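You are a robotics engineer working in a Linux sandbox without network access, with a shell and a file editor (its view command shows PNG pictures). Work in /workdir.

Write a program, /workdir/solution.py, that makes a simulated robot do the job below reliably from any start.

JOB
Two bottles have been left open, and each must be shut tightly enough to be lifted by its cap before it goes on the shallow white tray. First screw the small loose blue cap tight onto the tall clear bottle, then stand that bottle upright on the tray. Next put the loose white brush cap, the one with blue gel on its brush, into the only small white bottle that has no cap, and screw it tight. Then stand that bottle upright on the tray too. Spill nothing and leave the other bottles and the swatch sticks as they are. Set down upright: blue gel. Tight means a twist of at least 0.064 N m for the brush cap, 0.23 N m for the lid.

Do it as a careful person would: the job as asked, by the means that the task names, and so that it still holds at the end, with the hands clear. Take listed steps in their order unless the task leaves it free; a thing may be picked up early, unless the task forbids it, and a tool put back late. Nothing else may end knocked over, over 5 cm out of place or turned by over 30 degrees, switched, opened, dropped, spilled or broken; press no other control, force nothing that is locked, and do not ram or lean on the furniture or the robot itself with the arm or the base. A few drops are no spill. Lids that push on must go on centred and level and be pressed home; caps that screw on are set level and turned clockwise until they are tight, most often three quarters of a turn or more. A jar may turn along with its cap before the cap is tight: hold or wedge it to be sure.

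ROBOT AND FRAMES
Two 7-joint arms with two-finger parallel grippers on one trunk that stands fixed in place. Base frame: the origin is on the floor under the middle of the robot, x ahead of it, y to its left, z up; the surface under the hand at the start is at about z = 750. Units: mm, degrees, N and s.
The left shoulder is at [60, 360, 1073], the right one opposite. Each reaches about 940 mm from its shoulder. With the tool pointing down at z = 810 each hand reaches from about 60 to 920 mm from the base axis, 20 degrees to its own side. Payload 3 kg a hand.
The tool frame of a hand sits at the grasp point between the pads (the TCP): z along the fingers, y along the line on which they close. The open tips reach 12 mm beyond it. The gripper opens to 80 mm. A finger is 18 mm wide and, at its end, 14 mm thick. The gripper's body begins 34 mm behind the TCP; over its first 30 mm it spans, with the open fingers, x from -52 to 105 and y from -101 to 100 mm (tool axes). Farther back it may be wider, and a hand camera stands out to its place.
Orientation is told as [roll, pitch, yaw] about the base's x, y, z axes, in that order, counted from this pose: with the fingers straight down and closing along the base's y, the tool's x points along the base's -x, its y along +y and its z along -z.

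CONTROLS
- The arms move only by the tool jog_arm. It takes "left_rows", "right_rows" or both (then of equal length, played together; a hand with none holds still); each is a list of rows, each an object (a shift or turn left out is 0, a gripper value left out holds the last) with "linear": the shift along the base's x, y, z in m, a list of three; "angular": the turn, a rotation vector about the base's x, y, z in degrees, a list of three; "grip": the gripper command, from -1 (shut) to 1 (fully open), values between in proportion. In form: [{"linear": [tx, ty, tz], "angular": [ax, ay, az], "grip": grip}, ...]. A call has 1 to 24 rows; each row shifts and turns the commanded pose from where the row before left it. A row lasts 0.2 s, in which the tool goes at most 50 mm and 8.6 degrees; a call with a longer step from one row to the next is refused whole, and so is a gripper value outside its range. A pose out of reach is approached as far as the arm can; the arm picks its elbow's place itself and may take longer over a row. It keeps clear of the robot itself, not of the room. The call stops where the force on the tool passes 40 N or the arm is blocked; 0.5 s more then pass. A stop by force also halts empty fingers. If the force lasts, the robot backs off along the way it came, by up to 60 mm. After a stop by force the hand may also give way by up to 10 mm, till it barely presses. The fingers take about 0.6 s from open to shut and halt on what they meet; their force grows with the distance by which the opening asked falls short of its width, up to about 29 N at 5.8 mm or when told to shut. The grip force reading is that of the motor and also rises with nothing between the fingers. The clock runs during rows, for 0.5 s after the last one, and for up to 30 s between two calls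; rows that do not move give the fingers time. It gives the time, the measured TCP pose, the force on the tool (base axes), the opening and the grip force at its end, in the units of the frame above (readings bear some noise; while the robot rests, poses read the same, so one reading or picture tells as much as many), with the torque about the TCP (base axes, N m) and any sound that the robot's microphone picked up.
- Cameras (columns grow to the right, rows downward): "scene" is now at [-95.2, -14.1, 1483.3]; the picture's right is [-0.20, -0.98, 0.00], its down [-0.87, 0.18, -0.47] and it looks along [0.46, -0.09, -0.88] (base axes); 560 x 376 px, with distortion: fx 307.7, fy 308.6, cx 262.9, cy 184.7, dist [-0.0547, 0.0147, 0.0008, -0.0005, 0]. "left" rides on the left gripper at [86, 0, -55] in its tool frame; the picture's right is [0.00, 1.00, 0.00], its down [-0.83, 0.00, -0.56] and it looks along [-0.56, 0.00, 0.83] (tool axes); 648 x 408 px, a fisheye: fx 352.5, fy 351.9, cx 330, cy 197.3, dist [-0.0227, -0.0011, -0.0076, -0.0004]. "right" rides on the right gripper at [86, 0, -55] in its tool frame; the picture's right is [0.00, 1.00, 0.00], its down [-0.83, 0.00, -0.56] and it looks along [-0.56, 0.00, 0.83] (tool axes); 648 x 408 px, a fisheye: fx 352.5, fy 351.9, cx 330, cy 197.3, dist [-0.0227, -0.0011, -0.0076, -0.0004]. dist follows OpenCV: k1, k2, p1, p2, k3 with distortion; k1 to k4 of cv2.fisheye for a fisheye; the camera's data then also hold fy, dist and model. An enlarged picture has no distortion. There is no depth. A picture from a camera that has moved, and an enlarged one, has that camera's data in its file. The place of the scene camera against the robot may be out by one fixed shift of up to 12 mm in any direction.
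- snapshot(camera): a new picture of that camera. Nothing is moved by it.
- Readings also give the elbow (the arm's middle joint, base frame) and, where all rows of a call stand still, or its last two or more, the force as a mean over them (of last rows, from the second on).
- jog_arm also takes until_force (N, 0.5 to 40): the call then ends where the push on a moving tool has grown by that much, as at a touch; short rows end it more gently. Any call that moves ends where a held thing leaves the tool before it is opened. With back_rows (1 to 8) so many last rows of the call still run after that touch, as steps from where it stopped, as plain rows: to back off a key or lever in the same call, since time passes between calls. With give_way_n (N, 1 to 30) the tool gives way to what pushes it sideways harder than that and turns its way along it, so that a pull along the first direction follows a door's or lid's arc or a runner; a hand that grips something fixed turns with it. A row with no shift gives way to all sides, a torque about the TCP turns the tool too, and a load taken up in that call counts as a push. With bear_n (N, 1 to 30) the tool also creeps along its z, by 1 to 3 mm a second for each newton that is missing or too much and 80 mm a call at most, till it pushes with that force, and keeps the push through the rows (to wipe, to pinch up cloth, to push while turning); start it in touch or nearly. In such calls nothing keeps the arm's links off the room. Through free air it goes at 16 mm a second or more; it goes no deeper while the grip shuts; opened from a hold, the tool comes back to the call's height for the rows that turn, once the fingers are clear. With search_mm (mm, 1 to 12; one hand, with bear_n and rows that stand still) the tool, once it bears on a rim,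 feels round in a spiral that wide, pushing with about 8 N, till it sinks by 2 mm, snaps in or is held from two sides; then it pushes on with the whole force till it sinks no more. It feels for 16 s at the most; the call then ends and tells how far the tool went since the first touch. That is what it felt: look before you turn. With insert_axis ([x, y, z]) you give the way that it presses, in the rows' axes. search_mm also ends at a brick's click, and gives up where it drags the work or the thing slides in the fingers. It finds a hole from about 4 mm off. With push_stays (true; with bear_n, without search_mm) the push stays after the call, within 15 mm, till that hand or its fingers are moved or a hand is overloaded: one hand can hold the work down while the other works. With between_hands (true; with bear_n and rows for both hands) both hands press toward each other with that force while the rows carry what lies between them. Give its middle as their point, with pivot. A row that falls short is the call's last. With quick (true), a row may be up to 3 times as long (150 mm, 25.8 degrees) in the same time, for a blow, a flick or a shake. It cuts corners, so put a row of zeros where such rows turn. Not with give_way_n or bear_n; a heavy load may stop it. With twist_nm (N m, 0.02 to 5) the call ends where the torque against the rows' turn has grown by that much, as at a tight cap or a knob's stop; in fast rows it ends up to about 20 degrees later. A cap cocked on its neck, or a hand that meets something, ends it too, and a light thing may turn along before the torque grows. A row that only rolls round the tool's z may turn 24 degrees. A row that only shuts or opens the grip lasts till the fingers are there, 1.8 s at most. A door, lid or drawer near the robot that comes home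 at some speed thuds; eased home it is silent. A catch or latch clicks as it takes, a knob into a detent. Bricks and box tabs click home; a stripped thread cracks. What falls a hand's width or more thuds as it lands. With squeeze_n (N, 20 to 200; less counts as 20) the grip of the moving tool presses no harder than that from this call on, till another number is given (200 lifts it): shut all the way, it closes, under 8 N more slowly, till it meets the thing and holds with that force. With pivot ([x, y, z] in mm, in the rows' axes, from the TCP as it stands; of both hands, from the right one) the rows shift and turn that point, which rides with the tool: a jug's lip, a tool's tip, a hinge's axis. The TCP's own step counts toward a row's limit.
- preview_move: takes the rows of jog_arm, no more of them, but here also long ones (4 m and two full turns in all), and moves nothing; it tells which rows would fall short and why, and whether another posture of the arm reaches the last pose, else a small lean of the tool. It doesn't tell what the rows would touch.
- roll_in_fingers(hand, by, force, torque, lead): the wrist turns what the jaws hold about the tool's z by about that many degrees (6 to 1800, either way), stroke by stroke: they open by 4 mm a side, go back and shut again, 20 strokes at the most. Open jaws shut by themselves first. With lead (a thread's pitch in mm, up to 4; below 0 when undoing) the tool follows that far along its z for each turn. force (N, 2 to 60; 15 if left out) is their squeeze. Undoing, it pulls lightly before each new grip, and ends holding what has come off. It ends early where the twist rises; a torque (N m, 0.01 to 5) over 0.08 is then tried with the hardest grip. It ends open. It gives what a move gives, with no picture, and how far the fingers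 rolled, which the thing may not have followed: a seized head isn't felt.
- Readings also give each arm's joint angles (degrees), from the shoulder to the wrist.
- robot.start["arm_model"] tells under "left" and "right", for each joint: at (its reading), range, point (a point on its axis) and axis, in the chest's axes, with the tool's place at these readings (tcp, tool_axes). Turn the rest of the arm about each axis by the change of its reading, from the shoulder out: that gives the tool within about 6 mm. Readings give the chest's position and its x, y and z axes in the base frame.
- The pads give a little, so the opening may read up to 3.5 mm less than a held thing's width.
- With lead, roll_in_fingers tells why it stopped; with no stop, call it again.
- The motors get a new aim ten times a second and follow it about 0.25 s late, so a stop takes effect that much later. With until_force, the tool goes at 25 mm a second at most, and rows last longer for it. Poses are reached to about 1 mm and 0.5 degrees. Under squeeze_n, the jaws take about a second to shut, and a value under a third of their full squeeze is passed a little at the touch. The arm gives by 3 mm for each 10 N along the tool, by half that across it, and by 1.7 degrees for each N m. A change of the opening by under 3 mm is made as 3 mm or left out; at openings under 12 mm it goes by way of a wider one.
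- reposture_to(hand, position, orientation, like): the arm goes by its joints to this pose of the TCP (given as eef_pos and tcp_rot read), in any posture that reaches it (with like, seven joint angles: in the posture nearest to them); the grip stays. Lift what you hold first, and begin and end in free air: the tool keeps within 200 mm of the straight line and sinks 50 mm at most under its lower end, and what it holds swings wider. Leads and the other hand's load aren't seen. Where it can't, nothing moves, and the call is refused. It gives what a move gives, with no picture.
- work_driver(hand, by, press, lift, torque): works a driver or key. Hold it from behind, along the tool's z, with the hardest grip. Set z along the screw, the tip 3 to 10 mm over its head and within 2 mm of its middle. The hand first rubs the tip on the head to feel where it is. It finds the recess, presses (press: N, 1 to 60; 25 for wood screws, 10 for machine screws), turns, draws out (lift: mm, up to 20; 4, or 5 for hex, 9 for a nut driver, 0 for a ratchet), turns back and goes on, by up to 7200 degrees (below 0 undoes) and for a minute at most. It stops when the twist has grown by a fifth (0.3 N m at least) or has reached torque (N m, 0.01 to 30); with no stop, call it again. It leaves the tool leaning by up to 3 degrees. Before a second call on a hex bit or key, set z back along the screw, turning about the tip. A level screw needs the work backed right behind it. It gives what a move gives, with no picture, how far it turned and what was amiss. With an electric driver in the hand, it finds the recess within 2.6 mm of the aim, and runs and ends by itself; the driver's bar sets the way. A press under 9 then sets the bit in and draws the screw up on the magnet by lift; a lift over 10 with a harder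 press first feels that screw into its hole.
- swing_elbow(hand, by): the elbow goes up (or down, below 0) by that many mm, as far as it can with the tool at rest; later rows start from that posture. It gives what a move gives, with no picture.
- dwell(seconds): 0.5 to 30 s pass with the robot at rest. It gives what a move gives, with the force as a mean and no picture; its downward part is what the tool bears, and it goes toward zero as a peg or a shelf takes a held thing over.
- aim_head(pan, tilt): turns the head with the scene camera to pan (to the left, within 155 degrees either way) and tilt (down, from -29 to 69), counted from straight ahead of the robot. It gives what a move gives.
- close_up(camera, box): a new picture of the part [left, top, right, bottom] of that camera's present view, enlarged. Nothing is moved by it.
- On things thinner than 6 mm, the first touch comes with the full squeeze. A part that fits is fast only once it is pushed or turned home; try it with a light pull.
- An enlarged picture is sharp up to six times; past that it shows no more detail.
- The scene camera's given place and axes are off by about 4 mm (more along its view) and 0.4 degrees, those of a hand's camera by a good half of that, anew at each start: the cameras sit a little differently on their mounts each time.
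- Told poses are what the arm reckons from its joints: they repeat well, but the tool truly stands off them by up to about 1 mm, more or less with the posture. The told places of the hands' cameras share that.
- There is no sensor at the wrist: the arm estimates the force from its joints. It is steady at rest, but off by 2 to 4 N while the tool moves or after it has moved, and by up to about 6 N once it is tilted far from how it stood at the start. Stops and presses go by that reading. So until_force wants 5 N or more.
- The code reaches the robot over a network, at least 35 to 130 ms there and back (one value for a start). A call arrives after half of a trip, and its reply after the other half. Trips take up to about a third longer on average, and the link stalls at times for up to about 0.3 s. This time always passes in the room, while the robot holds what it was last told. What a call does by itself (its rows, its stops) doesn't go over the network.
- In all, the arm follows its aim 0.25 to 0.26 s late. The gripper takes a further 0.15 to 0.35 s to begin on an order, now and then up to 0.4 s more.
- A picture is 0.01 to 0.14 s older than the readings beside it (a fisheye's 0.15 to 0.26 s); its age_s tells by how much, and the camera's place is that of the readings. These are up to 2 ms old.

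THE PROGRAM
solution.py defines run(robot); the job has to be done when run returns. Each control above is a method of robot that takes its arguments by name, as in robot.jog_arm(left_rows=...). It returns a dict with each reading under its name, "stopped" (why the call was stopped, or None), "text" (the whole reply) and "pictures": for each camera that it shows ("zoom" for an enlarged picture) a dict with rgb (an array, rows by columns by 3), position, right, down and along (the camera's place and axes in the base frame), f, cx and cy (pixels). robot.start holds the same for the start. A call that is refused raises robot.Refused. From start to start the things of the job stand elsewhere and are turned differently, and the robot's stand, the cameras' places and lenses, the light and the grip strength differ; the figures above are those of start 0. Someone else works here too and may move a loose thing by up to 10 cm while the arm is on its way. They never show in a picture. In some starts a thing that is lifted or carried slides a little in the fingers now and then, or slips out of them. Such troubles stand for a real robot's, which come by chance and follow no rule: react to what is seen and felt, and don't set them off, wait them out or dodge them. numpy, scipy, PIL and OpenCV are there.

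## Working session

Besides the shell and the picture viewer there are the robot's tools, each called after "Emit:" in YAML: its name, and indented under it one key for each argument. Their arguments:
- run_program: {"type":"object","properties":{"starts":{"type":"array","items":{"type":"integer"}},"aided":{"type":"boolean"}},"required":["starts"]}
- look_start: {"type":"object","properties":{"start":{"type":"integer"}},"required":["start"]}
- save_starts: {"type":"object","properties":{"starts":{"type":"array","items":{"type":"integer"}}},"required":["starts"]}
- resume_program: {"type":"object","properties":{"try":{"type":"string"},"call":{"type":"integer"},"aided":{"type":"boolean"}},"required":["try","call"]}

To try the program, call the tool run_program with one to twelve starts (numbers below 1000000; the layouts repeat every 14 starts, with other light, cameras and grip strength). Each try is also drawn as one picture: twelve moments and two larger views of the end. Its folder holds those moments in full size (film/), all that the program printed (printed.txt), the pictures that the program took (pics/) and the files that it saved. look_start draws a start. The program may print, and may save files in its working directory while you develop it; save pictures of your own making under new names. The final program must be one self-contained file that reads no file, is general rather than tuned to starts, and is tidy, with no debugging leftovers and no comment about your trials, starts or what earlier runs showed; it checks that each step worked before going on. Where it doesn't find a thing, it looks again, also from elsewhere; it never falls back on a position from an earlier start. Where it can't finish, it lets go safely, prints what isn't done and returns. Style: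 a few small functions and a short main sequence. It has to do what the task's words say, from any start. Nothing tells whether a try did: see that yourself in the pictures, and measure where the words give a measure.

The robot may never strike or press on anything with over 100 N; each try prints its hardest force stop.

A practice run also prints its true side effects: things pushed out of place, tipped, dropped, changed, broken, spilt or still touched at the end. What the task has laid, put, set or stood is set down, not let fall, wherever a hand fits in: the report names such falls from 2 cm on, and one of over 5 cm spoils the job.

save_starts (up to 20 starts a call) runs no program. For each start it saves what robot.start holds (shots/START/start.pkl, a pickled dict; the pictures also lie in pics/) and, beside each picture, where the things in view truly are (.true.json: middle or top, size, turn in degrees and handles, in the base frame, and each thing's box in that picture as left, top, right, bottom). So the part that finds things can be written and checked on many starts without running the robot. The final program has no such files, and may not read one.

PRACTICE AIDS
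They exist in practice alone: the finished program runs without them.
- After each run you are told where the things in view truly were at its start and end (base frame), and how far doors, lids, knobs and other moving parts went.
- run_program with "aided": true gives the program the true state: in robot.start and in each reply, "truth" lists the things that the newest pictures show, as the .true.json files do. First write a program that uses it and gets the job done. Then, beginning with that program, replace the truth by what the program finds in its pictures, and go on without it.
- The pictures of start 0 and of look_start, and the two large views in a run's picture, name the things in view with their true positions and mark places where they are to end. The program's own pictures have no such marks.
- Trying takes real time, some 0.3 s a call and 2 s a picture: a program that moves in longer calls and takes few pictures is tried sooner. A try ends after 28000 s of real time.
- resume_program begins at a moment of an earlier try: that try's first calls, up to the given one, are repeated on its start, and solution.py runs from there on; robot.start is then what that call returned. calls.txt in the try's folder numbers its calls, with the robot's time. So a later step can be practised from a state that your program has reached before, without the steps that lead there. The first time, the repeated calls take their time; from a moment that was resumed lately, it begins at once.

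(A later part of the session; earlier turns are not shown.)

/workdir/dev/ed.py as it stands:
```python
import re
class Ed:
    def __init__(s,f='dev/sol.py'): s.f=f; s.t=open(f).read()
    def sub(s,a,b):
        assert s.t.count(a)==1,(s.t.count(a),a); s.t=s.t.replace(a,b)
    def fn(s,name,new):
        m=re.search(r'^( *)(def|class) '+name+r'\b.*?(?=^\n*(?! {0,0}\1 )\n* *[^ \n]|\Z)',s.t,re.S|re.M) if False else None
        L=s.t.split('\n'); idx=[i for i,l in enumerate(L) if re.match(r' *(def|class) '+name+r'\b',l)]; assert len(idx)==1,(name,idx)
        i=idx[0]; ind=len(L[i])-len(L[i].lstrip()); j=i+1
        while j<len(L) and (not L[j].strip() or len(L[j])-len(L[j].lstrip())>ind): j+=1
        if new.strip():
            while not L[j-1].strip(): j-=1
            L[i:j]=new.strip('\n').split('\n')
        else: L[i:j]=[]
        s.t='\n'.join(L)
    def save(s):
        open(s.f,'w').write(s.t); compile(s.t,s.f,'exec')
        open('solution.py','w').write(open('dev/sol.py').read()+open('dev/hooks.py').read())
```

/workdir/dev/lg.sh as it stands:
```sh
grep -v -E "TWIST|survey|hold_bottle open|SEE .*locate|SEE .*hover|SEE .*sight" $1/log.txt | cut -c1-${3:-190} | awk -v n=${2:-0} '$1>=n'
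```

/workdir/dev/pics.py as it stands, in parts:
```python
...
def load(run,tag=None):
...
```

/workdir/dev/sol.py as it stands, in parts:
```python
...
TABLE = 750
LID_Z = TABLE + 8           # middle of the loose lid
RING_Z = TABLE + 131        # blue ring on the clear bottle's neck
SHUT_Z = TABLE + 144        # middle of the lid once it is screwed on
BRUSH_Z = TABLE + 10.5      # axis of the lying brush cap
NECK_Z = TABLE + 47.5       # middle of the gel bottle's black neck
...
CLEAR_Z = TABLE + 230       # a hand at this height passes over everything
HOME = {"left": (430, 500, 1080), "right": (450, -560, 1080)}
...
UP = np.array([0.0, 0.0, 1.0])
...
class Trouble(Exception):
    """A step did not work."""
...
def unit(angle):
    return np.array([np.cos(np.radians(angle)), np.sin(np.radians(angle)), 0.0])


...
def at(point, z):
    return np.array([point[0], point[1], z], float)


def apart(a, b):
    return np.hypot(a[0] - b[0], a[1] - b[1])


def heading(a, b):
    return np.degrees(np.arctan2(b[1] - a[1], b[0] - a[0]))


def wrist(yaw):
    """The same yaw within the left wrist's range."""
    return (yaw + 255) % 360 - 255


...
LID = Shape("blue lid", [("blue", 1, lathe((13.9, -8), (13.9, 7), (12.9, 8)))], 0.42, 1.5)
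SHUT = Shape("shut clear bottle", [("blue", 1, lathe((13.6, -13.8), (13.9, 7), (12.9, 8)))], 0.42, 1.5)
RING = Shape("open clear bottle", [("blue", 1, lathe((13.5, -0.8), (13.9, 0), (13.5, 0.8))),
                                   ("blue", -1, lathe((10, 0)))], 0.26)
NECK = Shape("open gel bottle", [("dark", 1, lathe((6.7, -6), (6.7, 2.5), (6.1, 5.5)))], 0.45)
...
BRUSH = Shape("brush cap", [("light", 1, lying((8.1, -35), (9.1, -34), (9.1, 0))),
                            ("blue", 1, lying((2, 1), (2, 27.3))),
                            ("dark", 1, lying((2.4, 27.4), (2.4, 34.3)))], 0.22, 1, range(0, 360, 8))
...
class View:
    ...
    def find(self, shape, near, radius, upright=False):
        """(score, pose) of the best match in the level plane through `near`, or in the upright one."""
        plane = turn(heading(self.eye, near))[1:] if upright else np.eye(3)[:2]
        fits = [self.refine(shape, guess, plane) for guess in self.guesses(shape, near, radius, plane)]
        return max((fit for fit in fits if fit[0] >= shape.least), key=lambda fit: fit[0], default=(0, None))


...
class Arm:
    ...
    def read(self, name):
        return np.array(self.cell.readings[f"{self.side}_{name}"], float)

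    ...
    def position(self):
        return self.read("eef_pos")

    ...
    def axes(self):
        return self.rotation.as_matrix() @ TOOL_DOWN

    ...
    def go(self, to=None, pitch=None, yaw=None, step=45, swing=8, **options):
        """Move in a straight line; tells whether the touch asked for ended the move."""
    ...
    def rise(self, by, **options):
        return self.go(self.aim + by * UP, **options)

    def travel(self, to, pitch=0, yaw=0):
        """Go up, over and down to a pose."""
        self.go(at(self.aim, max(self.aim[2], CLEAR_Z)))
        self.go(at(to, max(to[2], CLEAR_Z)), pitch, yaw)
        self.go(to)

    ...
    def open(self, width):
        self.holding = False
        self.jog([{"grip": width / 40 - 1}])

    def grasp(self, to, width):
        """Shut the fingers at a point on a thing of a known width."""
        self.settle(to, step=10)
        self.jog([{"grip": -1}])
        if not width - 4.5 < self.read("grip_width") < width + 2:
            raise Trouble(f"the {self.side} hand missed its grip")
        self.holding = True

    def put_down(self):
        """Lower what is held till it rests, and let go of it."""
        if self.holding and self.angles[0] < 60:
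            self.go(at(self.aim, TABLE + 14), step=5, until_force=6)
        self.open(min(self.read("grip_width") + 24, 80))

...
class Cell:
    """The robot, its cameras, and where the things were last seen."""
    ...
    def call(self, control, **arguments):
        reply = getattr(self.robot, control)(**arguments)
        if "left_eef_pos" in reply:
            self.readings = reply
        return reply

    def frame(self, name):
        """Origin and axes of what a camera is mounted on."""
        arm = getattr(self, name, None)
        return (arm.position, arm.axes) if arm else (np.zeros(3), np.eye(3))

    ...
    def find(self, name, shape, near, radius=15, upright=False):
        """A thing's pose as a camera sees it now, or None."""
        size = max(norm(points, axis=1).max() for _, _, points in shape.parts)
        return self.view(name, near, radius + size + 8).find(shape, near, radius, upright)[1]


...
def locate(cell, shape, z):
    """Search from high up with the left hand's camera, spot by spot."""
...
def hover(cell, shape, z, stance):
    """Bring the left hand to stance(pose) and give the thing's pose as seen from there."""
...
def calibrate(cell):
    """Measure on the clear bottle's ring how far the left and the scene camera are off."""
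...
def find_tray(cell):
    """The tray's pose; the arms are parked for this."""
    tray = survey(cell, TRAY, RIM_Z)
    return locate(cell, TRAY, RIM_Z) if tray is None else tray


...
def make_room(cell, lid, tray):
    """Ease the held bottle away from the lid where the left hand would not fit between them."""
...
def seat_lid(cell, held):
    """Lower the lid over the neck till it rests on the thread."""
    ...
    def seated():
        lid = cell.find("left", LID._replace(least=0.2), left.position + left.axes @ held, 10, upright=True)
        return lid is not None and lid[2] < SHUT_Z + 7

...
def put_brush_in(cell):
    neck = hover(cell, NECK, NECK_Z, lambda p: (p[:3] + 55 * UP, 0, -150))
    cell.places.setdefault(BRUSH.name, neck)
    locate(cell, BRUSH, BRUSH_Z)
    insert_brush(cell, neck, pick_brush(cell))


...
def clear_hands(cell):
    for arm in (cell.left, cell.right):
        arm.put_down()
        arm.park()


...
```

```bash
cd /workdir; grep -E "sight" runs/015_start11/log.txt | cut -c1-150 | head -8; sed -n 226,231p runs/015_start11/calls.txt | cut -c1-200; grep -h "right view" runs/012*/log.txt; python3 - <<'E'
import pickle
s=pickle.load(open('shots/0/start.pkl','rb'))
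m=s['arm_model']['right']
print(m if not isinstance(m,dict) else {k:v for k,v in m.items()})
E
```

```text
25 21.8 SEE  calibrate/sight open clear bottle 0.48 [445.9  42.5 881.    0. ] | bottle [445.0, 41.0, 824.0] y-162 t0
27 23.1 SEE  calibrate/sight open clear bottle 0.62 [445.7  43.7 881.    0. ] | bottle [445.0, 41.0, 824.0] y-162 t0
29 25.9 SEE  calibrate/sight open clear bottle 0.63 [444.7  41.2 881.    0. ] | bottle [445.0, 41.0, 824.0] y-162 t0
31 27.2 SEE  calibrate/sight open clear bottle 0.41 [444.8  42.4 881.    0. ] | bottle [445.0, 41.0, 824.0] y-162 t0
168 181.2 SEE  place_clear_bottle/pinpoint/sight shut clear bottle 0.72 [444.8  41.7 894.5   0. ] | lid [444.0, 40.0, 893.0] y107 t0
170 184.0 SEE  place_clear_bottle/pinpoint/sight shut clear bottle 0.74 [444.1  40.2 894.5   0. ] | lid [444.0, 40.0, 893.0] y107 t0
186 208.8 SEE  place_clear_bottle/pinpoint/sight shut clear bottle 0.70 [ 317.7 -234.1  898.     0. ] | lid [317.0, -236.0, 897.0] y107 t0
188 212.4 SEE  place_clear_bottle/pinpoint/sight shut clear bottle 0.70 [ 316.7 -235.7  898.     0. ] | lid [317.0, -236.0, 897.0] y107 t0
226 266.7 s jog_arm
227 269.7 s jog_arm
228 270.6 s jog_arm
229 275.9 s jog_arm
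230 280.8 s jog_arm
231 282.1 s jog_arm
right view [558.5 101.6 973.1] [71.4, 22.8, -30.7, 121.2, 163.7, 42.4, 21.7]
right view [508.2  92.6 977.8] [110.9, 32.1, -66.9, 130.1, 163.9, 44.9, 38.0]
right view [ 502.5   83.7 1004.4] [-55.6, -45.4, 99.8, 132.9, 163.9, 45.7, 53.6]
right view [506.6  87.2 986.6] [107.3, 25.4, -63.7, 131.2, 163.8, 44.9, 32.8]
right view [560.5  62.7 963.9] [67.2, 19.8, -28.8, 125.9, 163.9, 43.6, 18.3]
right view [508.3  48.  981.3] [82.8, 12.0, -42.3, 136.2, 163.6, 46.4, 17.6]
right view [508.1  49.3 981.2] [90.5, 13.8, -49.7, 136.1, 164.1, 46.6, 19.6]
right view [507.6  90.  981.4] [100.3, 22.6, -56.9, 130.7, 163.3, 45.2, 29.0]
right view [459.7  79.8 985.6] [125.4, 29.3, -77.6, 138.6, 163.8, 46.9, 38.5]
right view [458.9  32.2 995.2] [25.7, 0.5, 16.7, 143.8, 163.9, 42.7, 9.6]
right view [508.9  48.2 981.2] [90.8, 13.9, -50.2, 136.2, 163.7, 46.6, 19.9]
right view [563.2  23.2 962.7] [-18.4, 25.7, 52.7, 130.4, 163.7, 44.8, -11.0]
{'at': [22.03, -7.4, 5.84, 119.25, 0.82, 68.13, 27.53], 'range': [[-164.0, 164.0], [-99.0, 99.0], [-164.0, 164.0], [6.0, 174.0], [-164.0, 164.0], [-33.0, 179.0], [-209.0, 119.0]], 'point': [[60.0, -360.0, 0.0], [60.0, -360.0, 0.0], [22.3, -375.3, 313.4], [94.6, -336.9, 323.9], [437.3, -157.0, 257.3], [437.3, -157.0, 257.3], [515.3, -116.4, 150.3]], 'axis': [[0.0, 0.0, 1.0], [-0.3751, 0.927, 0.0], [-0.1194, -0.0483, 0.9917], [-0.4668, 0.8843, -0.0131], [0.8229, 0.4288, -0.3728], [-0.4621, 0.8868, 0.0001], [-0.0003, 0.0, -1.0]], 'slides': [False, False, False, False, False, False, False], 'tcp': [515.3, -116.4, 50.3], 'tool_axes': [[-1.0, 0.0001, 0.0003], [0.0001, 1.0, 0.0], [-0.0003, 0.0, -1.0]]}
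```

View /workdir/runs/015_start11/film.png

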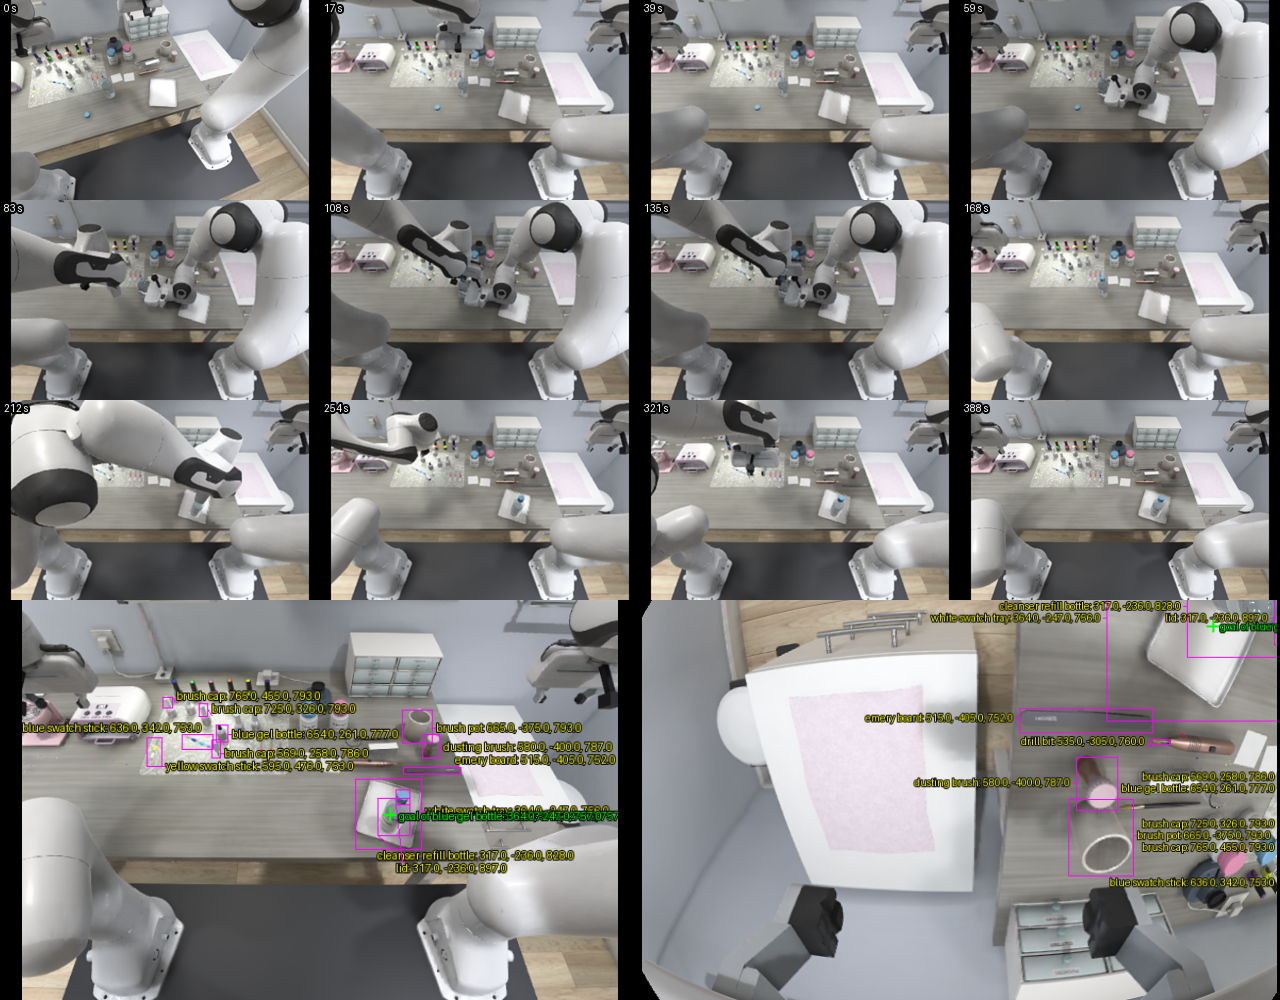

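```bash
cd /workdir; cat dev/sol.py > solution.py; cat >> solution.py <<'E'


def run(robot):
    cell=Cell(robot); clear_hands(cell); L,R=cell.left,cell.right
    def t(arm,p,pitch,yaw):
        try: arm.go(p,pitch,yaw); m=''
        except Trouble as e: m=[l for l in cell.readings['text'].split('\n') if not l.startswith(('left','right','chest','head','clock'))]
        print(arm.side,p,pitch,yaw,'->',arm.position.round(),arm.read('tcp_rot').round(),arm.read('joint angles').round(),m)
    print(L.read('joint angles'),R.read('joint angles'))
    t(L,(650,200,980),20,0); t(L,(400,-200,980),20,0); t(L,HOME['left'],0,0)
    t(L,(400,100,980),0,-60); t(L,(315,-335,980),0,-60); t(L,(315,-335,950),0,60); t(L,(315,-335,950),0,-210); t(L,(315,-335,980),0,-60); t(L,(300,-120,980),0,60); t(L,(400,100,980),0,-60); t(L,HOME['left'],0,0)
    t(R,(555,127,970),-20,42); cell.call('snapshot',camera='right'); t(R,(455,27,970),-20,42); t(R,HOME['right'],0,0)
E
```

```text
(no output)
```

Emit:
run_program:
  starts: [0]
  aided: true

```text
start 0: the program ran to its end; ended at 67 s after 26 calls; force stops 0; side effects: none; picture: runs/016_start0/film.png
truly, at the start (base frame, mm): cleanser refill bottle middle [369.0, 104.0, 824.0], turned 104.0 degrees; white swatch tray middle [385.0, -39.0, 756.0], turned 3.0 degrees; blue gel bottle middle [704.0, 261.0, 777.0], turned -4.0 degrees; lid middle [400.0, 180.0, 758.0], turned -90.0 degrees; brush cap middle [628.0, 276.0, 760.0], turned -47.0 degrees; remover dispenser lid middle [742.0, -125.0, 850.0], turned to 0.0 degrees (shut 0.0, open 125.0); green swatch stick middle [631.0, 237.0, 753.0], turned -177.0 degrees; cleanser dispenser lid middle [732.0, -25.0, 850.0], turned to 0.0 degrees (shut 0.0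, open 125.0); drill switch middle [585.0, -209.0, 773.0], slid to 0.0 (shut 0.0, open 7.0); lint-free wipe middle [589.0, -91.0, 750.0], its own corners [[561.0, -56.0, 750.0], [555.0, -118.0, 751.0], [617.0, -126.0, 750.0], [623.0, -64.0, 751.0]], 100% lying open; brush cap middle [731.0, 204.0, 793.0], turned -117.0 degrees; blue swatch stick middle [686.0, 342.0, 753.0], turned -119.0 degrees; nail drill middle [585.0, -220.0, 760.0], turned -90.0 degrees; glass brush dish middle [655.0, -165.0, 768.0], turned -90.0 degrees; yellow swatch stick middle [645.0, 476.0, 753.0], turned 179.0 degrees; pink swatch stick middle [628.0, 128.0, 753.0], turned -179.0 degrees
truly, at the end (base frame, mm): cleanser refill bottle middle [369.0, 104.0, 824.0], turned 104.0 degrees; white swatch tray middle [385.0, -39.0, 756.0], turned 3.0 degrees; blue gel bottle middle [704.0, 261.0, 777.0], turned -4.0 degrees; dusting brush middle [630.0, -400.0, 787.0], turned -90.0 degrees; emery board middle [565.0, -405.0, 752.0], turned -89.0 degrees; yellow swatch stick middle [645.0, 476.0, 753.0], turned 179.0 degrees; ninety-nine second button middle [725.0, 609.0, 843.0], slid to -0.0 (shut 0.0, open 2.0); sixty second button middle [725.0, 645.0, 843.0], slid to -0.0 (shut 0.0, open 2.0); thirty second button middle [725.0, 681.0, 843.0], slid to -0.0 (shut 0.0, open 2.0); drill bit middle [585.0, -305.0, 760.0], turned to -0.0 degrees (shut 0.0, open 360.0); brush pot middle [715.0, -375.0, 793.0], turned -90.0 degrees; brush cap middle [628.0, 276.0, 760.0], turned -47.0 degrees; blue swatch stick middle [686.0, 342.0, 753.0], turned -119.0 degrees
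truly, parts that move: remover dispenser lid turns from 0 (shut) to 125 (open) degrees: 0 at the start, 0 to 0 on the way, 0 at the end; cleanser dispenser lid turns from 0 (shut) to 125 (open) degrees: 0 at the start, 0 to 0 on the way, 0 at the end; drill switch slides from 0 (shut) to 7 (open) mm: 0 at the start, 0 to 0 on the way, 0 at the end; ninety-nine second button slides from 0 (shut) to 2 (open) mm: -0 at the start, -0 to -0 on the way, -0 at the end; sixty second button slides from 0 (shut) to 2 (open) mm: -0 at the start, -0 to -0 on the way, -0 at the end; thirty second button slides from 0 (shut) to 2 (open) mm: -0 at the start, -0 to -0 on the way, -0 at the end; drill bit turns from 0 (shut) to 360 (open) degrees: -0 at the start, -0 to -0 on the way, -0 at the end
[ -7.3 -27.8 -12.4 144.7  -6.4  62.7 -15.3] [  0.3 -21.3 -25.4 137.6 -10.2  62.2 -18.8]
left (650, 200, 980) 20 0 -> [649. 202. 981.] [-0. 20.  0.] [ 9. 28.  5. 91.  3. 81. 13.] 
left (400, -200, 980) 20 0 -> [ 400. -199.  980.] [-0. 20. -0.] [38. 32. 20. 88.  7. 73. 54.] 
left (430, 500, 1080) 0 0 -> [ 431.  500. 1079.] [0. 0. 0.] [  1. -29. -20. 144. -10.  63. -12.] 
left (400, 100, 980) 0 -60 -> [400. 102. 979.] [  0.  -0. -60.] [ 33. -13.   4. 148.   1.  45. -24.] 
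left (315, -335, 980) 0 -60 -> [ 315. -335.  979.] [  0.  -0. -60.] [ 60.  41.  15.  73. -11.  67.  15.] 
left (315, -335, 950) 0 60 -> [ 315. -335.  948.] [ 0.  0. 60.] [ 90.  46. -30.  74.  23.  66. 119.] 
left (315, -335, 950) 0 -210 -> [ 316. -335.  949.] [ -0.   0. 150.] [  59.   43.   15.   75.  -12.   64. -135.] 
left (315, -335, 980) 0 -60 -> [ 315. -334.  980.] [ -0.  -0. -60.] [76. 40. -8. 73.  6. 67.  7.] 
left (300, -120, 980) 0 60 -> [ 301. -120.  979.] [-0.  0. 60.] [108.   7. -46. 127.   6.  48. 119.] 
left (400, 100, 980) 0 -60 -> [400. 101. 979.] [ -0.  -0. -60.] [ 99. -27. -62. 146. -31.  51.  -0.] 
left (430, 500, 1080) 0 0 -> [ 430.  501. 1079.] [-0.  0. -0.] [ 46. -52. -56. 142. -41.  78.  14.] 
right (555, 127, 970) -20 42 -> [557. 126. 971.] [ -0. -20.  42.] [ 38.  23.   7. 109.  -7.  28.   8.] 
right (455, 27, 970) -20 42 -> [453.  28. 970.] [ -0. -20.  42.] [ 36.   3.   9. 139.  -4.  18.   7.] 
right (450, -560, 1080) 0 0 -> [ 451. -559. 1080.] [ 0.  0. -0.] [  1. -21. -26. 138. -10.  62. -18.]
```

```bash
cd /workdir; python3 - <<'E'
import sys; sys.path.insert(0,'dev')
from ed import Ed
e=Ed()
e.sub('''        self.cell, self.side, self.holding = cell, side, False
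''','''        self.cell, self.side, self.posture = cell, side, None
        self.holding = None     # while a thing is held: the hand's pose at which it last rested
''')
e.t=e.t.replace('self.holding = False','self.holding = None')
e.sub('''        self.holding = True
''','''        self.mark_rest()

    def mark_rest(self):
        self.holding = (self.position, *self.angles)
''')
e.fn('put_down','''
    def put_back(self):
        """Set what is held back where it last rested, and let go of it."""
        if self.holding:
            point, pitch, yaw = self.holding
            if apart(self.aim, point) > 10 and self.side == "left":
                self.travel(point + 15 * UP, pitch, yaw)
            if self.aim[2] > point[2] + 2:
                self.go(at(self.aim, point[2]), step=3, until_force=6)
        self.open(min(self.read("grip_width") + 20, 80))
''')
e.fn('park','''
    def park(self):
        """Draw back from the work and go out of the scene camera's way, always in one posture."""
        if self.aim[2] < CLEAR_Z:
            self.go(self.aim - self.axes[:, 2] * (110 if self.angles[0] > 60 else 40), step=20)
        self.travel(HOME[self.side])
        if self.posture is None:
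            self.posture = self.read("joint angles")
        if max(abs(self.read("joint angles") - self.posture)) > 20:
            self.cell.call("reposture_to", hand=self.side, position=list(HOME[self.side]),
                           orientation=[0, 0, 0], like=list(self.posture))
''')
e.sub('''        """A picture of the surroundings of a point, enlarged where they are small."""
''','''        """A picture of the surroundings of a point, enlarged where they are small."""
        time.sleep(0.4)     # pictures lag behind the readings
''')
e.sub('from collections import','import time\nfrom collections import')
e.sub('''lambda p: (p[:3] + 50 * UP, 0, -120))''','''lambda p: (p[:3] + 50 * UP, 0, -160))''')
e.sub('''[(-120, 50, 0), (60, 50, 0)]''','''[(-160, 50, 0), (20, 50, 0)]''')
e.fn('hold_bottle','''
def approach_way(bottle):
    return heading((330, -400), bottle)


def hold_bottle(cell, shape):
    """Take the clear bottle from the side with the right hand, watching that it stays put."""
    for _ in range(3):
        top = cell.places[shape.name]
        way = approach_way(top)
        for back, z in ((130, CLEAR_Z), (130, TABLE + 100), (90, TABLE + 72), (50, TABLE + 71)):
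            cell.right.go(at(top, z) - back * unit(way), 90, way - 180)
            seen = cell.find("scene", shape, top, 30)
            if seen is None or apart(seen, top) > 5:
                break
        else:
            return cell.right.grasp(at(top, z), 56)
        cell.right.park()
        locate(cell, shape, top[2])
        cell.left.park()
    raise Trouble("the clear bottle does not stay put")


def beyond(lid, ring):
    """Whether the left hand can take the lid while the right one holds the bottle."""
    return (lid - ring)[:3] @ unit(approach_way(ring)) > 60
''')
e.sub('''    if apart(ring, lid) > 100:
        return
''','')
e.sub('''            right.rise(-3)
''','''            right.rise(-3)
            right.mark_rest()
''')
e.fn('pick_lid','''
def pick_lid(cell):
    """Take the lid from above; gives its middle in the tool's frame."""
    left, ring = cell.left, cell.places[RING.name]

    def stance(lid):
        if apart(lid, ring) < 95 or (cell.right.holding and not beyond(lid, ring)):
            raise Trouble("the lid lies too near the bottle")
        return lid[:3] + 42 * UP, 0, wrist(heading(lid, ring))

    left.open(48)
    lid = hover(cell, LID, LID_Z, stance)
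    left.grasp(lid[:3] + 6.5 * UP, 28)
    held = left.axes.T @ (lid[:3] - left.position) * (1, 0, 1)
    left.go(at(left.aim, RING_Z + 65), step=20)
    return held
''')
e.sub('''        if seated():
            return
''','''        if seated():
            return left.mark_rest()
''')
e.fn('shut_clear_bottle','')
e.fn('tighten_lid','''
def put_lid_on(cell):
    calibrate(cell)
    tray, lid = find_tray(cell), locate(cell, LID, LID_Z)
    cell.left.park()
    if apart(lid, cell.places[RING.name]) < 100:
        hold_bottle(cell, RING)
        make_room(cell, lid, tray)
    if not beyond(lid, cell.places[RING.name]):
        clear_hands(cell)
    elif not cell.right.holding:
        hold_bottle(cell, RING)
    held = pick_lid(cell)
    if not cell.right.holding:
        cell.left.park()
        hold_bottle(cell, RING)
    seat_lid(cell, held)
    cell.places[SHUT.name] = np.r_[at(cell.places[RING.name], SHUT_Z), 0]


def regrasp_lid(cell, yaw):
    left = cell.left
    left.open(45)
    left.go(at(left.aim, max(left.aim[2], SHUT_Z + 45)))
    left.go(at(cell.places[SHUT.name], SHUT_Z + 45), yaw=yaw)
    lid = cell.find("left", SHUT, at(left.position, SHUT_Z + 1))
    if lid is None:
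        raise Trouble("the lid is not on the neck")
    left.grasp(at(lid, SHUT_Z + 7), 28)


def tighten_lid(cell):
    """Turn the lid back a little, then on in small steps till both hands feel that it is tight."""
    left, right, twists = cell.left, cell.right, []
    if not right.holding:
        hold_bottle(cell, SHUT)
        regrasp_lid(cell, 10)
        left.go(yaw=50, swing=6, bear_n=5)
    while len(twists) < 10 or np.mean(twists[-5:-1]) - np.median(twists) < 0.3:
        if len(twists) > 200:
            raise Trouble("the lid does not get tight")
        if left.angles[1] < -140:
            regrasp_lid(cell, 20)
        left.go(yaw=left.angles[1] - 4, bear_n=5)
        twists.append((left.read("moment")[2] - right.read("moment")[2]) / 2)
    clear_hands(cell)
''')
e.sub('''    right.travel(at(neck, TABLE + 250) - 200 * unit(yaw + 90), 84, yaw - 90)
    right.go(at(neck, TABLE + 155) - 175 * unit(yaw + 90))
''','')
e.sub('''def put_brush_in(cell):
    neck = hover(cell, NECK, NECK_Z, lambda p: (p[:3] + 55 * UP, 0, -150))
    cell.places.setdefault(BRUSH.name, neck)
    locate(cell, BRUSH, BRUSH_Z)
''','''def put_brush_in(cell):
    neck = hover(cell, NECK, NECK_Z, lambda p: (p[:3] + 55 * UP, 0, -150))
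    cell.places.setdefault(BRUSH.name, neck)
    locate(cell, BRUSH, BRUSH_Z)
''')
e.sub('''    over = at(neck, NECK_Z + 20) - left.axes @ held
''','''    over = at(neck, NECK_Z + 20) - left.axes @ held
    left.go(over, step=20)
    right.travel(at(neck, CLEAR_Z) - 200 * unit(yaw + 90), -20, yaw + 90)
''')
e.sub('''[("screw the lid onto the clear bottle", shut_clear_bottle),''','''[("put the lid on the clear bottle", put_lid_on),
             ("screw the lid tight", tighten_lid),''')
e.sub('arm.put_down()','arm.put_back()')
e.sub('''def hold_bottle(cell, shape):
    """Take the clear bottle from the side with the right hand, watching that it stays put."""
''','''def hold_bottle(cell, shape):
    """Take the clear bottle from the side with the right hand, watching that it stays put."""
    cell.right.open(80)
''')
e.save()
E
```

```text
(no output)
```

Emit:
run_program:
  starts: [11]
  aided: true

```text
start 11: the program crashed; ended at 322 s after 258 calls; force stops 0; side effects: gel blue/cap is still touched; picture: runs/017_start11/film.png
truly, at the start (base frame, mm): cleanser refill bottle middle [445.0, 41.0, 824.0], turned -162.0 degrees; white swatch tray middle [364.0, -247.0, 756.0], turned 159.0 degrees; blue gel bottle middle [654.0, 261.0, 777.0], turned -4.0 degrees; remover dispenser lid middle [692.0, -125.0, 850.0], turned to 0.0 degrees (shut 0.0, open 125.0); cleanser dispenser lid middle [682.0, -25.0, 850.0], turned to 0.0 degrees (shut 0.0, open 125.0); brush cap middle [681.0, 204.0, 793.0], turned -117.0 degrees; brush cap middle [578.0, 276.0, 760.0], turned -47.0 degrees; drill switch middle [535.0, -209.0, 773.0], slid to 0.0 (shut 0.0, open 7.0); green swatch stick middle [581.0, 237.0, 753.0], turned -177.0 degrees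; remover dispenser middle [695.0, -125.0, 800.0], turned -90.0 degrees; glass brush dish middle [605.0, -165.0, 768.0], turned -90.0 degrees; brush cap middle [694.0, 151.0, 793.0], turned -50.0 degrees; buffing block middle [595.0, -260.0, 762.0], turned -86.0 degrees; nail drill middle [535.0, -220.0, 760.0], turned -90.0 degrees; brush cap middle [725.0, 326.0, 793.0], turned -102.0 degrees; blue swatch stick middle [636.0, 342.0, 753.0], turned -119.0 degrees
truly, at the end (base frame, mm): cleanser refill bottle middle [320.0, -236.0, 828.0], turned -161.0 degrees; white swatch tray middle [364.0, -247.0, 756.0], turned 159.0 degrees; blue gel bottle middle [654.0, 261.0, 777.0], turned -4.0 degrees; brush cap middle [656.0, 262.0, 854.0], turned 27.0 degrees; brush cap middle [681.0, 204.0, 793.0], turned -117.0 degrees; brush cap middle [725.0, 326.0, 793.0], turned -102.0 degrees; flowered work mat middle [658.0, 270.0, 751.0], turned -90.0 degrees; green gel bottle middle [681.0, 204.0, 777.0], turned -117.0 degrees; blue swatch stick middle [636.0, 342.0, 753.0], turned -119.0 degrees; brush cap middle [694.0, 151.0, 793.0], turned -50.0 degrees; pink gel bottle middle [725.0, 326.0, 777.0], turned -102.0 degrees; green swatch stick middle [581.0, 237.0, 753.0], turned -177.0 degrees; brush cap middle [788.0, 250.0, 793.0], turned -74.0 degrees; yellow gel bottle middle [694.0, 151.0, 777.0], turned -50.0 degrees; white gel bottle middle [788.0, 250.0, 777.0], turned -74.0 degrees; brush cap middle [778.0, 390.0, 793.0], turned -100.0 degrees
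truly, parts that move: remover dispenser lid turns from 0 (shut) to 125 (open) degrees: 0 at the start, 0 to 0 on the way, 0 at the end; cleanser dispenser lid turns from 0 (shut) to 125 (open) degrees: 0 at the start, 0 to 0 on the way, 0 at the end; drill switch slides from 0 (shut) to 7 (open) mm: 0 at the start, 0 to 0 on the way, 0 at the end; drill bit turns from 0 (shut) to 360 (open) degrees: -0 at the start, -0 to -0 on the way, -0 at the end; ninety-nine second button slides from 0 (shut) to 2 (open) mm: -0 at the start, -0 to -0 on the way, -0 at the end; sixty second button slides from 0 (shut) to 2 (open) mm: -0 at the start, -0 to -0 on the way, -0 at the end; thirty second button slides from 0 (shut) to 2 (open) mm: -0 at the start, -0 to -0 on the way, -0 at the end; curing lamp tray slides from 0 (shut) to 125 (open) mm: 0 at the start, 0 to 0 on the way, 0 at the end
Traceback (most recent call last):
  File "solution.py", line 701, in run
    steps[0][1](cell)
    ~~~~~~~~~~~^^^^^^
  File "solution.py", line 624, in put_brush_in
    insert_brush(cell, neck, pick_brush(cell))
    ~~~~~~~~~~~~^^^^^^^^^^^^^^^^^^^^^^^^^^^^^^
  File "solution.py", line 602, in insert_brush
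    error = tip_offset(cell, neck, held) - miss - 15 * UP
            ~~~~~~~~~~^^^^^^^^^^^^^^^^^^
  File "solution.py", line 756, in _w
    r = f(cell, *a, **k); _log('RET ', name, r, extra(cell)); return r
  File "solution.py", line 581, in tip_offset
    seen = view.find(NECK._replace(least=0.3), neck, 10, upright=True)[1]
           ~~~~~~~~~^^^^^^^^^^^^^^^^^^^^^^^^^^^^^^^^^^^^^^^^^^^^^^^^^^
TypeError: _f() got an unexpected keyword argument 'upright'
```

```bash
cd /workdir; grep -E "calibrate/sight" runs/017_start11/log.txt | cut -c1-150;  sh dev/lg.sh runs/017_start11 | head -80
```

```text
25 27.0 SEE  put_lid_on/calibrate/sight open clear bottle 0.48 [446.1  42.6 881.    0. ] | bottle [445.0, 41.0, 824.0] y-162 t0
27 28.6 SEE  put_lid_on/calibrate/sight open clear bottle 0.62 [445.5  43.  881.    0. ] | bottle [445.0, 41.0, 824.0] y-162 t0
29 31.9 SEE  put_lid_on/calibrate/sight open clear bottle 0.63 [445.1  41.8 881.    0. ] | bottle [445.0, 41.0, 824.0] y-162 t0
31 33.5 SEE  put_lid_on/calibrate/sight open clear bottle 0.40 [444.8  42.1 881.    0. ] | bottle [445.0, 41.0, 824.0] y-162 t0
37 43.5 SEE  put_lid_on/calibrate open clear bottle 0.58 [462.3  44.3 881.    0. ] | bottle [445.0, 41.0, 824.0] y-162 t0
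37 43.5 RET  calibrate None (array([ 0.9, -0.3, -0.6]), array([-16.9,  -1.9,   0. ]), array([445.3,  42.4, 881. ,   0. ]), '| bottle [445.0, 41.0, 824.0] y-162 t0')
65 77.0 GRIP put_lid_on/hold_bottle [445.6  42.3 820.9] 53.6 32.8
72 86.2 GRIP put_lid_on/pick_lid [350.2 181.7 764.6] 26.8 33.2
73 88.8 RET  pick_lid [-0.2  0.   6.6] 
83 98.5 SEE  put_lid_on/seat_lid open clear bottle 0.61 [444.4  42.3 881.    0. ] | bottle [444.0, 41.0, 824.0] y-161 t0
85 101.8 TOUCH put_lid_on/seat_lid True [444.2, 42.2, 912.5] [-0.5, 1.7, 1.1] | lid [445.0, 43.0, 906.0] y16 t0
86 101.8 SEE  put_lid_on/seat_lid/seated blue lid 0.58 [443.8  42.8 906.9   0. ] | lid [445.0, 43.0, 906.0] y16 t0
87 108.0 TEXT jog_arm put_lid_on/seat_lid ['the left tool went since the first touch: [1.0, -1.0, -9.2]', 'stopped in row 1 (left hand): it sank and bears again, or is held from two sides; t
87 108.0 SEARCH [445.7, 40.8, 903.0] [-1.3, 1.0, 1.5] stopped in row 1 (left hand): it sank and bears again, or is held from two sides; the commanded pose is now the measured one | lid [446.
88 108.0 SEE  put_lid_on/seat_lid/seated blue lid 0.47 [444.9  41.8 890.3   0. ] | lid [446.0, 41.0, 897.0] y15 t1
140 154.6 SEE  tighten_lid/regrasp_lid shut clear bottle 0.75 [444.5  41.6 895.    0. ] | lid [445.0, 40.0, 895.0] y-177 t0
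144 160.1 GRIP tighten_lid/regrasp_lid [444.5  41.4 900.9] 26.8 32.7
191 214.7 RET  pinpoint [444.4  41.7 893.2   0. ] 
196 221.9 GRIP place_clear_bottle [444.7  41.7 896.3] 27.0 33.2
200 232.8 TOUCH place_clear_bottle True [320.5, -234.7, 899.8] [-1.2, 1.1, 2.1] | lid [321.0, -236.0, 898.0] y105 t0
209 243.8 RET  pinpoint [ 320.3 -234.5  897.2    0. ] 
245 300.8 GRIP pick_brush [563.8 264.4 768.8] 17.4 33.0
247 305.8 RET  pick_brush [34.9  0.  40.3] 
```

```bash
cd /workdir; sed -i 's/facing/upright/g' dev/hooks.py; cat dev/sol.py dev/hooks.py > solution.py; grep TWIST runs/017_start11/log.txt | tail -9 | cut -c1-120
```

```text
157 170.7 TWIST -31.8 900.3 0.1 -0.07 | lid [445.0, 41.0, 894.0] y131 t0 | bottle [445.0, 41.0, 824.0] y-162 t0
158 171.5 TWIST -36.0 900.2 0.13 -0.05 | lid [445.0, 41.0, 894.0] y126 t0 | bottle [445.0, 41.0, 824.0] y-162 t0
159 172.5 TWIST -39.8 900.2 0.29 -0.17 | lid [445.0, 41.0, 894.0] y123 t0 | bottle [445.0, 41.0, 824.0] y-162 t0
160 173.3 TWIST -43.7 900.2 0.25 -0.21 | lid [445.0, 41.0, 894.0] y119 t0 | bottle [445.0, 41.0, 824.0] y-162 t0
161 174.1 TWIST -47.6 899.9 0.37 -0.18 | lid [445.0, 41.0, 894.0] y115 t0 | bottle [445.0, 41.0, 824.0] y-162 t0
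162 175.1 TWIST -51.3 899.9 0.33 -0.24 | lid [445.0, 41.0, 894.0] y111 t0 | bottle [445.0, 41.0, 824.0] y-162 t0
163 175.9 TWIST -55.5 899.8 0.5 -0.39 | lid [445.0, 41.0, 894.0] y107 t0 | bottle [445.0, 41.0, 824.0] y-162 t0
164 176.7 TWIST -59.2 899.8 0.46 -0.41 | lid [445.0, 41.0, 894.0] y104 t0 | bottle [445.0, 41.0, 824.0] y-162 t0
165 177.6 TWIST -63.5 899.8 0.43 -0.48 | lid [445.0, 41.0, 894.0] y104 t0 | bottle [445.0, 41.0, 824.0] y-162 t0
```

Emit:
run_program:
  starts: [5]
  aided: true

```text
start 5: the program ran to its end; ended at 536 s after 439 calls; force stops 0; side effects: none; picture: runs/018_start5/film.png
truly, at the start (base frame, mm): cleanser refill bottle middle [422.0, 34.0, 824.0], turned -53.0 degrees; white swatch tray middle [394.0, -168.0, 756.0], turned -11.0 degrees; blue gel bottle middle [654.0, 261.0, 777.0], turned -4.0 degrees; remover dispenser lid middle [692.0, -125.0, 850.0], turned to 0.0 degrees (shut 0.0, open 125.0); cleanser dispenser lid middle [682.0, -25.0, 850.0], turned to 0.0 degrees (shut 0.0, open 125.0); remover dispenser middle [695.0, -125.0, 800.0], turned -90.0 degrees; cleanser dispenser middle [685.0, -25.0, 800.0], turned -90.0 degrees; glass brush dish middle [605.0, -165.0, 768.0], turned -90.0 degrees; drill switch middle [535.0, -209.0, 773.0], slid to 0.0 (shut 0.0, open 7.0); lint-free wipe middle [539.0, -91.0, 750.0], its own corners [[511.0, -56.0, 750.0], [505.0, -118.0, 751.0], [567.0, -126.0, 750.0], [573.0, -64.0, 751.0]], 100% lying open; nail drill middle [535.0, -220.0, 760.0], turned -90.0 degrees; lint-free wipe middle [556.0, -16.0, 750.0], its own corners [[522.0, 13.0, 750.0], [528.0, -49.0, 750.0], [590.0, -45.0, 750.0], [584.0, 17.0, 750.0]], 100% lying open; buffing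 block middle [595.0, -260.0, 762.0], turned -86.0 degrees; brush cap middle [725.0, 326.0, 793.0], turned -102.0 degrees; nail art brush middle [647.0, -253.0, 754.0], turned -87.0 degrees; mixer switch middle [793.0, -60.0, 785.0], turned to -12.0 degrees (shut -12.0, open 12.0)
truly, at the end (base frame, mm): cleanser refill bottle middle [349.0, -162.0, 828.0], turned -55.0 degrees; white swatch tray middle [394.0, -168.0, 756.0], turned -11.0 degrees; blue gel bottle middle [668.0, 256.0, 777.0], turned 94.0 degrees; dusting brush middle [580.0, -400.0, 787.0], turned -90.0 degrees; ninety-nine second button middle [675.0, 609.0, 843.0], slid to -0.0 (shut 0.0, open 2.0); yellow swatch stick middle [595.0, 476.0, 753.0], turned 179.0 degrees; emery board middle [515.0, -405.0, 752.0], turned -89.0 degrees; sixty second button middle [675.0, 645.0, 843.0], slid to -0.0 (shut 0.0, open 2.0); thirty second button middle [675.0, 681.0, 843.0], slid to -0.0 (shut 0.0, open 2.0); brush pot middle [665.0, -375.0, 793.0], turned -90.0 degrees; drill bit middle [535.0, -305.0, 760.0], turned to -0.0 degrees (shut 0.0, open 360.0); blue swatch stick middle [636.0, 342.0, 753.0], turned -119.0 degrees; brush cap middle [765.0, 455.0, 793.0], turned -102.0 degrees; brush cap middle [668.0, 256.0, 793.0], turned -41.0 degrees; brush cap middle [725.0, 326.0, 793.0], turned -102.0 degrees; gel curing lamp middle [730.0, 645.0, 796.0], turned -90.0 degrees
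truly, parts that move: remover dispenser lid turns from 0 (shut) to 125 (open) degrees: 0 at the start, 0 to 0 on the way, 0 at the end; cleanser dispenser lid turns from 0 (shut) to 125 (open) degrees: 0 at the start, 0 to 0 on the way, 0 at the end; drill switch slides from 0 (shut) to 7 (open) mm: 0 at the start, 0 to 0 on the way, 0 at the end; mixer switch turns from -12 (shut) to 12 (open) degrees: -12 at the start, -12 to -12 on the way, -12 at the end; ninety-nine second button slides from 0 (shut) to 2 (open) mm: -0 at the start, -0 to -0 on the way, -0 at the end; sixty second button slides from 0 (shut) to 2 (open) mm: -0 at the start, -0 to -0 on the way, -0 at the end; thirty second button slides from 0 (shut) to 2 (open) mm: -0 at the start, -0 to -0 on the way, -0 at the end; drill bit turns from 0 (shut) to 360 (open) degrees: -0 at the start, -0 to -0 on the way, -0 at the end
Could not stand the gel bottle on the tray: the shut gel bottle went out of sight.
Could not stand the gel bottle on the tray: the shut gel bottle went out of sight.
Could not stand the gel bottle on the tray: the shut gel bottle went out of sight.
Not done: stand the gel bottle on the tray.
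```

```bash
cd /workdir; sh dev/lg.sh runs/018_start5 | head -80
```

```text
37 40.9 SEE  put_lid_on/calibrate open clear bottle 0.59 [434.3  36.8 881.    0. ] | bottle [422.0, 34.0, 824.0] y-53 t0
37 40.9 RET  calibrate None (array([ 1.8, -2.4, -3. ]), array([-11.4,  -3.5,   0. ]), array([422.8,  33.4, 881. ,   0. ]), '| bottle [422.0, 34.0, 824.0] y-53 t0')
70 76.6 GRIP put_lid_on/hold_bottle [423.6  33.7 821.6] 52.4 42.7
80 87.9 GRIP put_lid_on/pick_lid [350.9 179.8 764.7] 26.5 43.2
81 90.5 RET  pick_lid [-0.5  0.   6.7] 
88 97.1 SEE  put_lid_on/seat_lid open clear bottle 0.63 [424.4  32.9 881.    0. ] | bottle [424.0, 33.0, 824.0] y-55 t0
91 101.0 TOUCH put_lid_on/seat_lid True [424.1, 32.8, 912.3] [-0.2, 1.1, 5.2] | lid [424.0, 32.0, 906.0] y24 t0
92 101.0 SEE  put_lid_on/seat_lid/seated blue lid 0.66 [425.1  32.6 904.7   0. ] | lid [424.0, 32.0, 906.0] y24 t0
93 106.1 TEXT jog_arm put_lid_on/seat_lid ['the left tool went since the first touch: [-0.2, 2.7, -9.4]', 'stopped in row 1 (left hand): it sank and bears again, or is held from two sides; t
93 106.1 SEARCH [424.0, 35.3, 903.3] [0.0, -0.8, 1.7] stopped in row 1 (left hand): it sank and bears again, or is held from two sides; the commanded pose is now the measured one | lid [424.
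94 106.1 SEE  put_lid_on/seat_lid/seated blue lid 0.58 [424.8  35.3 895.6   0. ] | lid [424.0, 34.0, 897.0] y24 t1
146 149.6 SEE  tighten_lid/regrasp_lid shut clear bottle 0.75 [424.   33.4 895.    0. ] | lid [424.0, 34.0, 895.0] y-168 t1
154 157.1 GRIP tighten_lid/regrasp_lid [423.3  33.4 900.8] 26.6 42.9
198 205.7 RET  pinpoint [424.2  32.7 893.7   0. ] 
207 215.4 GRIP place_clear_bottle [424.9  33.2 896.5] 26.5 42.9
210 223.4 TOUCH place_clear_bottle True [350.9, -162.9, 900.4] [-1.2, 0.1, 2.3] | lid [350.0, -162.0, 898.0] y121 t0
219 233.8 RET  pinpoint [ 350.2 -162.7  897.6    0. ] 
260 289.3 GRIP pick_brush [565.2 263.  768.6] 17.3 42.9
262 294.2 RET  pick_brush [34.8  0.  39.7] 
272 308.4 SEE  insert_brush/tip_offset open gel bottle 0.45 [654.3 261.2 794.5   0. ] | gel [654.0, 261.0, 777.0] y-4 t0
272 308.4 SEE  insert_brush/tip_offset brush tip 0.38 [655.4 260.5 822.    0. ] | brush [656.0, 260.0, 852.0] y27 t2
273 308.4 SEE  insert_brush/tip_offset open gel bottle 0.64 [654.8 260.1 797.1   0. ] | gel [654.0, 261.0, 777.0] y-4 t0
273 308.4 SEE  insert_brush/tip_offset brush tip 0.54 [656.1 261.  817.1   0. ] | brush [656.0, 260.0, 852.0] y27 t2
273 308.4 RET  tip_offset [ 1.9  0.1 20. ] 
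277 311.8 SEE  insert_brush/tip_offset open gel bottle 0.46 [654.3 261.2 794.6   0. ] | gel [654.0, 261.0, 777.0] y-4 t0
277 311.8 SEE  insert_brush/tip_offset brush tip 0.34 [653.6 260.4 816.8   0. ] | brush [654.0, 260.0, 847.0] y27 t2
278 311.8 SEE  insert_brush/tip_offset open gel bottle 0.63 [654.8 260.1 797.1   0. ] | gel [654.0, 261.0, 777.0] y-4 t0
278 311.8 SEE  insert_brush/tip_offset brush tip 0.53 [654.4 260.9 811.9   0. ] | brush [654.0, 260.0, 847.0] y27 t2
278 311.8 RET  tip_offset [ 0.3  0.1 14.8] 
279 315.1 TOUCH insert_brush False [648.2, 265.2, 841.7] [-1.4, -1.3, 1.4] | brush [654.0, 259.0, 824.0] y27 t2
280 317.5 TOUCH insert_brush True [648.4, 265.9, 822.3] [-0.8, -0.3, 0.2] | brush [655.0, 260.0, 805.0] y27 t2
293 335.6 RET  pinpoint [654.5 262.3 832.3   0. ] 
297 340.5 GRIP tighten_brush [654.2 262.6 819.8] 17.8 43.2
298 345.8 BEAR 8 [655.1, 261.4, 818.7] [-0.5, 0.2, 6.2] | brush [655.0, 261.0, 796.0] y-100 t0 | gel [656.0, 261.0, 777.0] y-11 t0
299 349.4 BEAR 8 [655.3, 261.4, 818.2] [0.5, 1.6, 6.9] | brush [655.0, 261.0, 796.0] y171 t0 | gel [656.0, 261.0, 777.0] y-13 t0
303 355.2 SEE  tighten_brush shut gel bottle 0.76 [656.3 260.8 830.3   0. ] | brush [656.0, 261.0, 796.0] y171 t0
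308 360.8 GRIP tighten_brush [655.5 260.9 819.8] 17.6 43.2
309 366.2 BEAR 8 [656.9, 260.4, 818.7] [0.8, 3.2, 8.9] | brush [657.0, 260.0, 795.0] y30 t0 | gel [657.0, 260.0, 777.0] y-20 t0
310 371.1 BEAR 8 [657.1, 260.1, 817.8] [-2.4, 0.6, 9.7] | brush [657.0, 260.0, 794.0] y-100 t0 | gel [657.0, 260.0, 777.0] y-22 t0
314 376.7 SEE  tighten_brush shut gel bottle 0.76 [658.  260.2 828.3   0. ] | brush [657.0, 260.0, 794.0] y-100 t0
320 383.1 GRIP tighten_brush [658.6 260.2 819.6] 17.6 43.1
321 387.9 BEAR 8 [659.0, 259.2, 819.3] [-1.1, -0.9, 8.8] | brush [659.0, 260.0, 794.0] y140 t1 | gel [659.0, 260.0, 777.0] y-104 t1
325 392.1 SEE  tighten_brush shut gel bottle 0.76 [660.3 260.3 828.    0. ] | brush [659.0, 260.0, 794.0] y140 t0
329 397.1 GRIP tighten_brush [660.4 260.1 820. ] 17.6 42.8
330 400.8 BEAR 15 [662.8, 258.5, 819.6] [-1.4, -0.8, 13.9] | brush [663.0, 259.0, 793.0] y50 t1 | gel [663.0, 259.0, 777.0] y178 t0
334 405.0 SEE  tighten_brush shut gel bottle 0.76 [664.2 258.8 828.    0. ] | brush [663.0, 259.0, 794.0] y50 t0
342 412.8 GRIP tighten_brush [664.9 259.6 820.1] 17.6 42.9
343 416.7 BEAR 28 [668.4, 256.2, 819.4] [-1.3, -3.7, 28.2] | brush [668.0, 256.0, 793.0] y-41 t1 | gel [668.0, 256.0, 777.0] y94 t1
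347 421.0 SEE  tighten_brush shut gel bottle 0.76 [668.9 256.4 828.    0. ] | brush [668.0, 256.0, 793.0] y-41 t0
360 438.5 RET  pinpoint [669.  255.7 828.4   0. ] 
377 461.0 MISS place_gel_bottle/pinpoint/sight shut gel bottle 0.30 [668.8 256.4 828.4   0. ] | brush [668.0, 256.0, 793.0] y-41 t0
377 461.0 TROUBLE place_gel_bottle/pinpoint/sight the shut gel bottle went out of sight
403 491.8 MISS place_gel_bottle/pinpoint/sight shut gel bottle 0.33 [669.  256.  828.4   0. ] | brush [668.0, 256.0, 793.0] y-41 t0
403 491.8 TROUBLE place_gel_bottle/pinpoint/sight the shut gel bottle went out of sight
429 524.0 MISS place_gel_bottle/pinpoint/sight shut gel bottle 0.13 [669.  256.9 828.4   0. ] | brush [668.0, 256.0, 793.0] y-41 t0
429 524.0 TROUBLE place_gel_bottle/pinpoint/sight the shut gel bottle went out of sight
```

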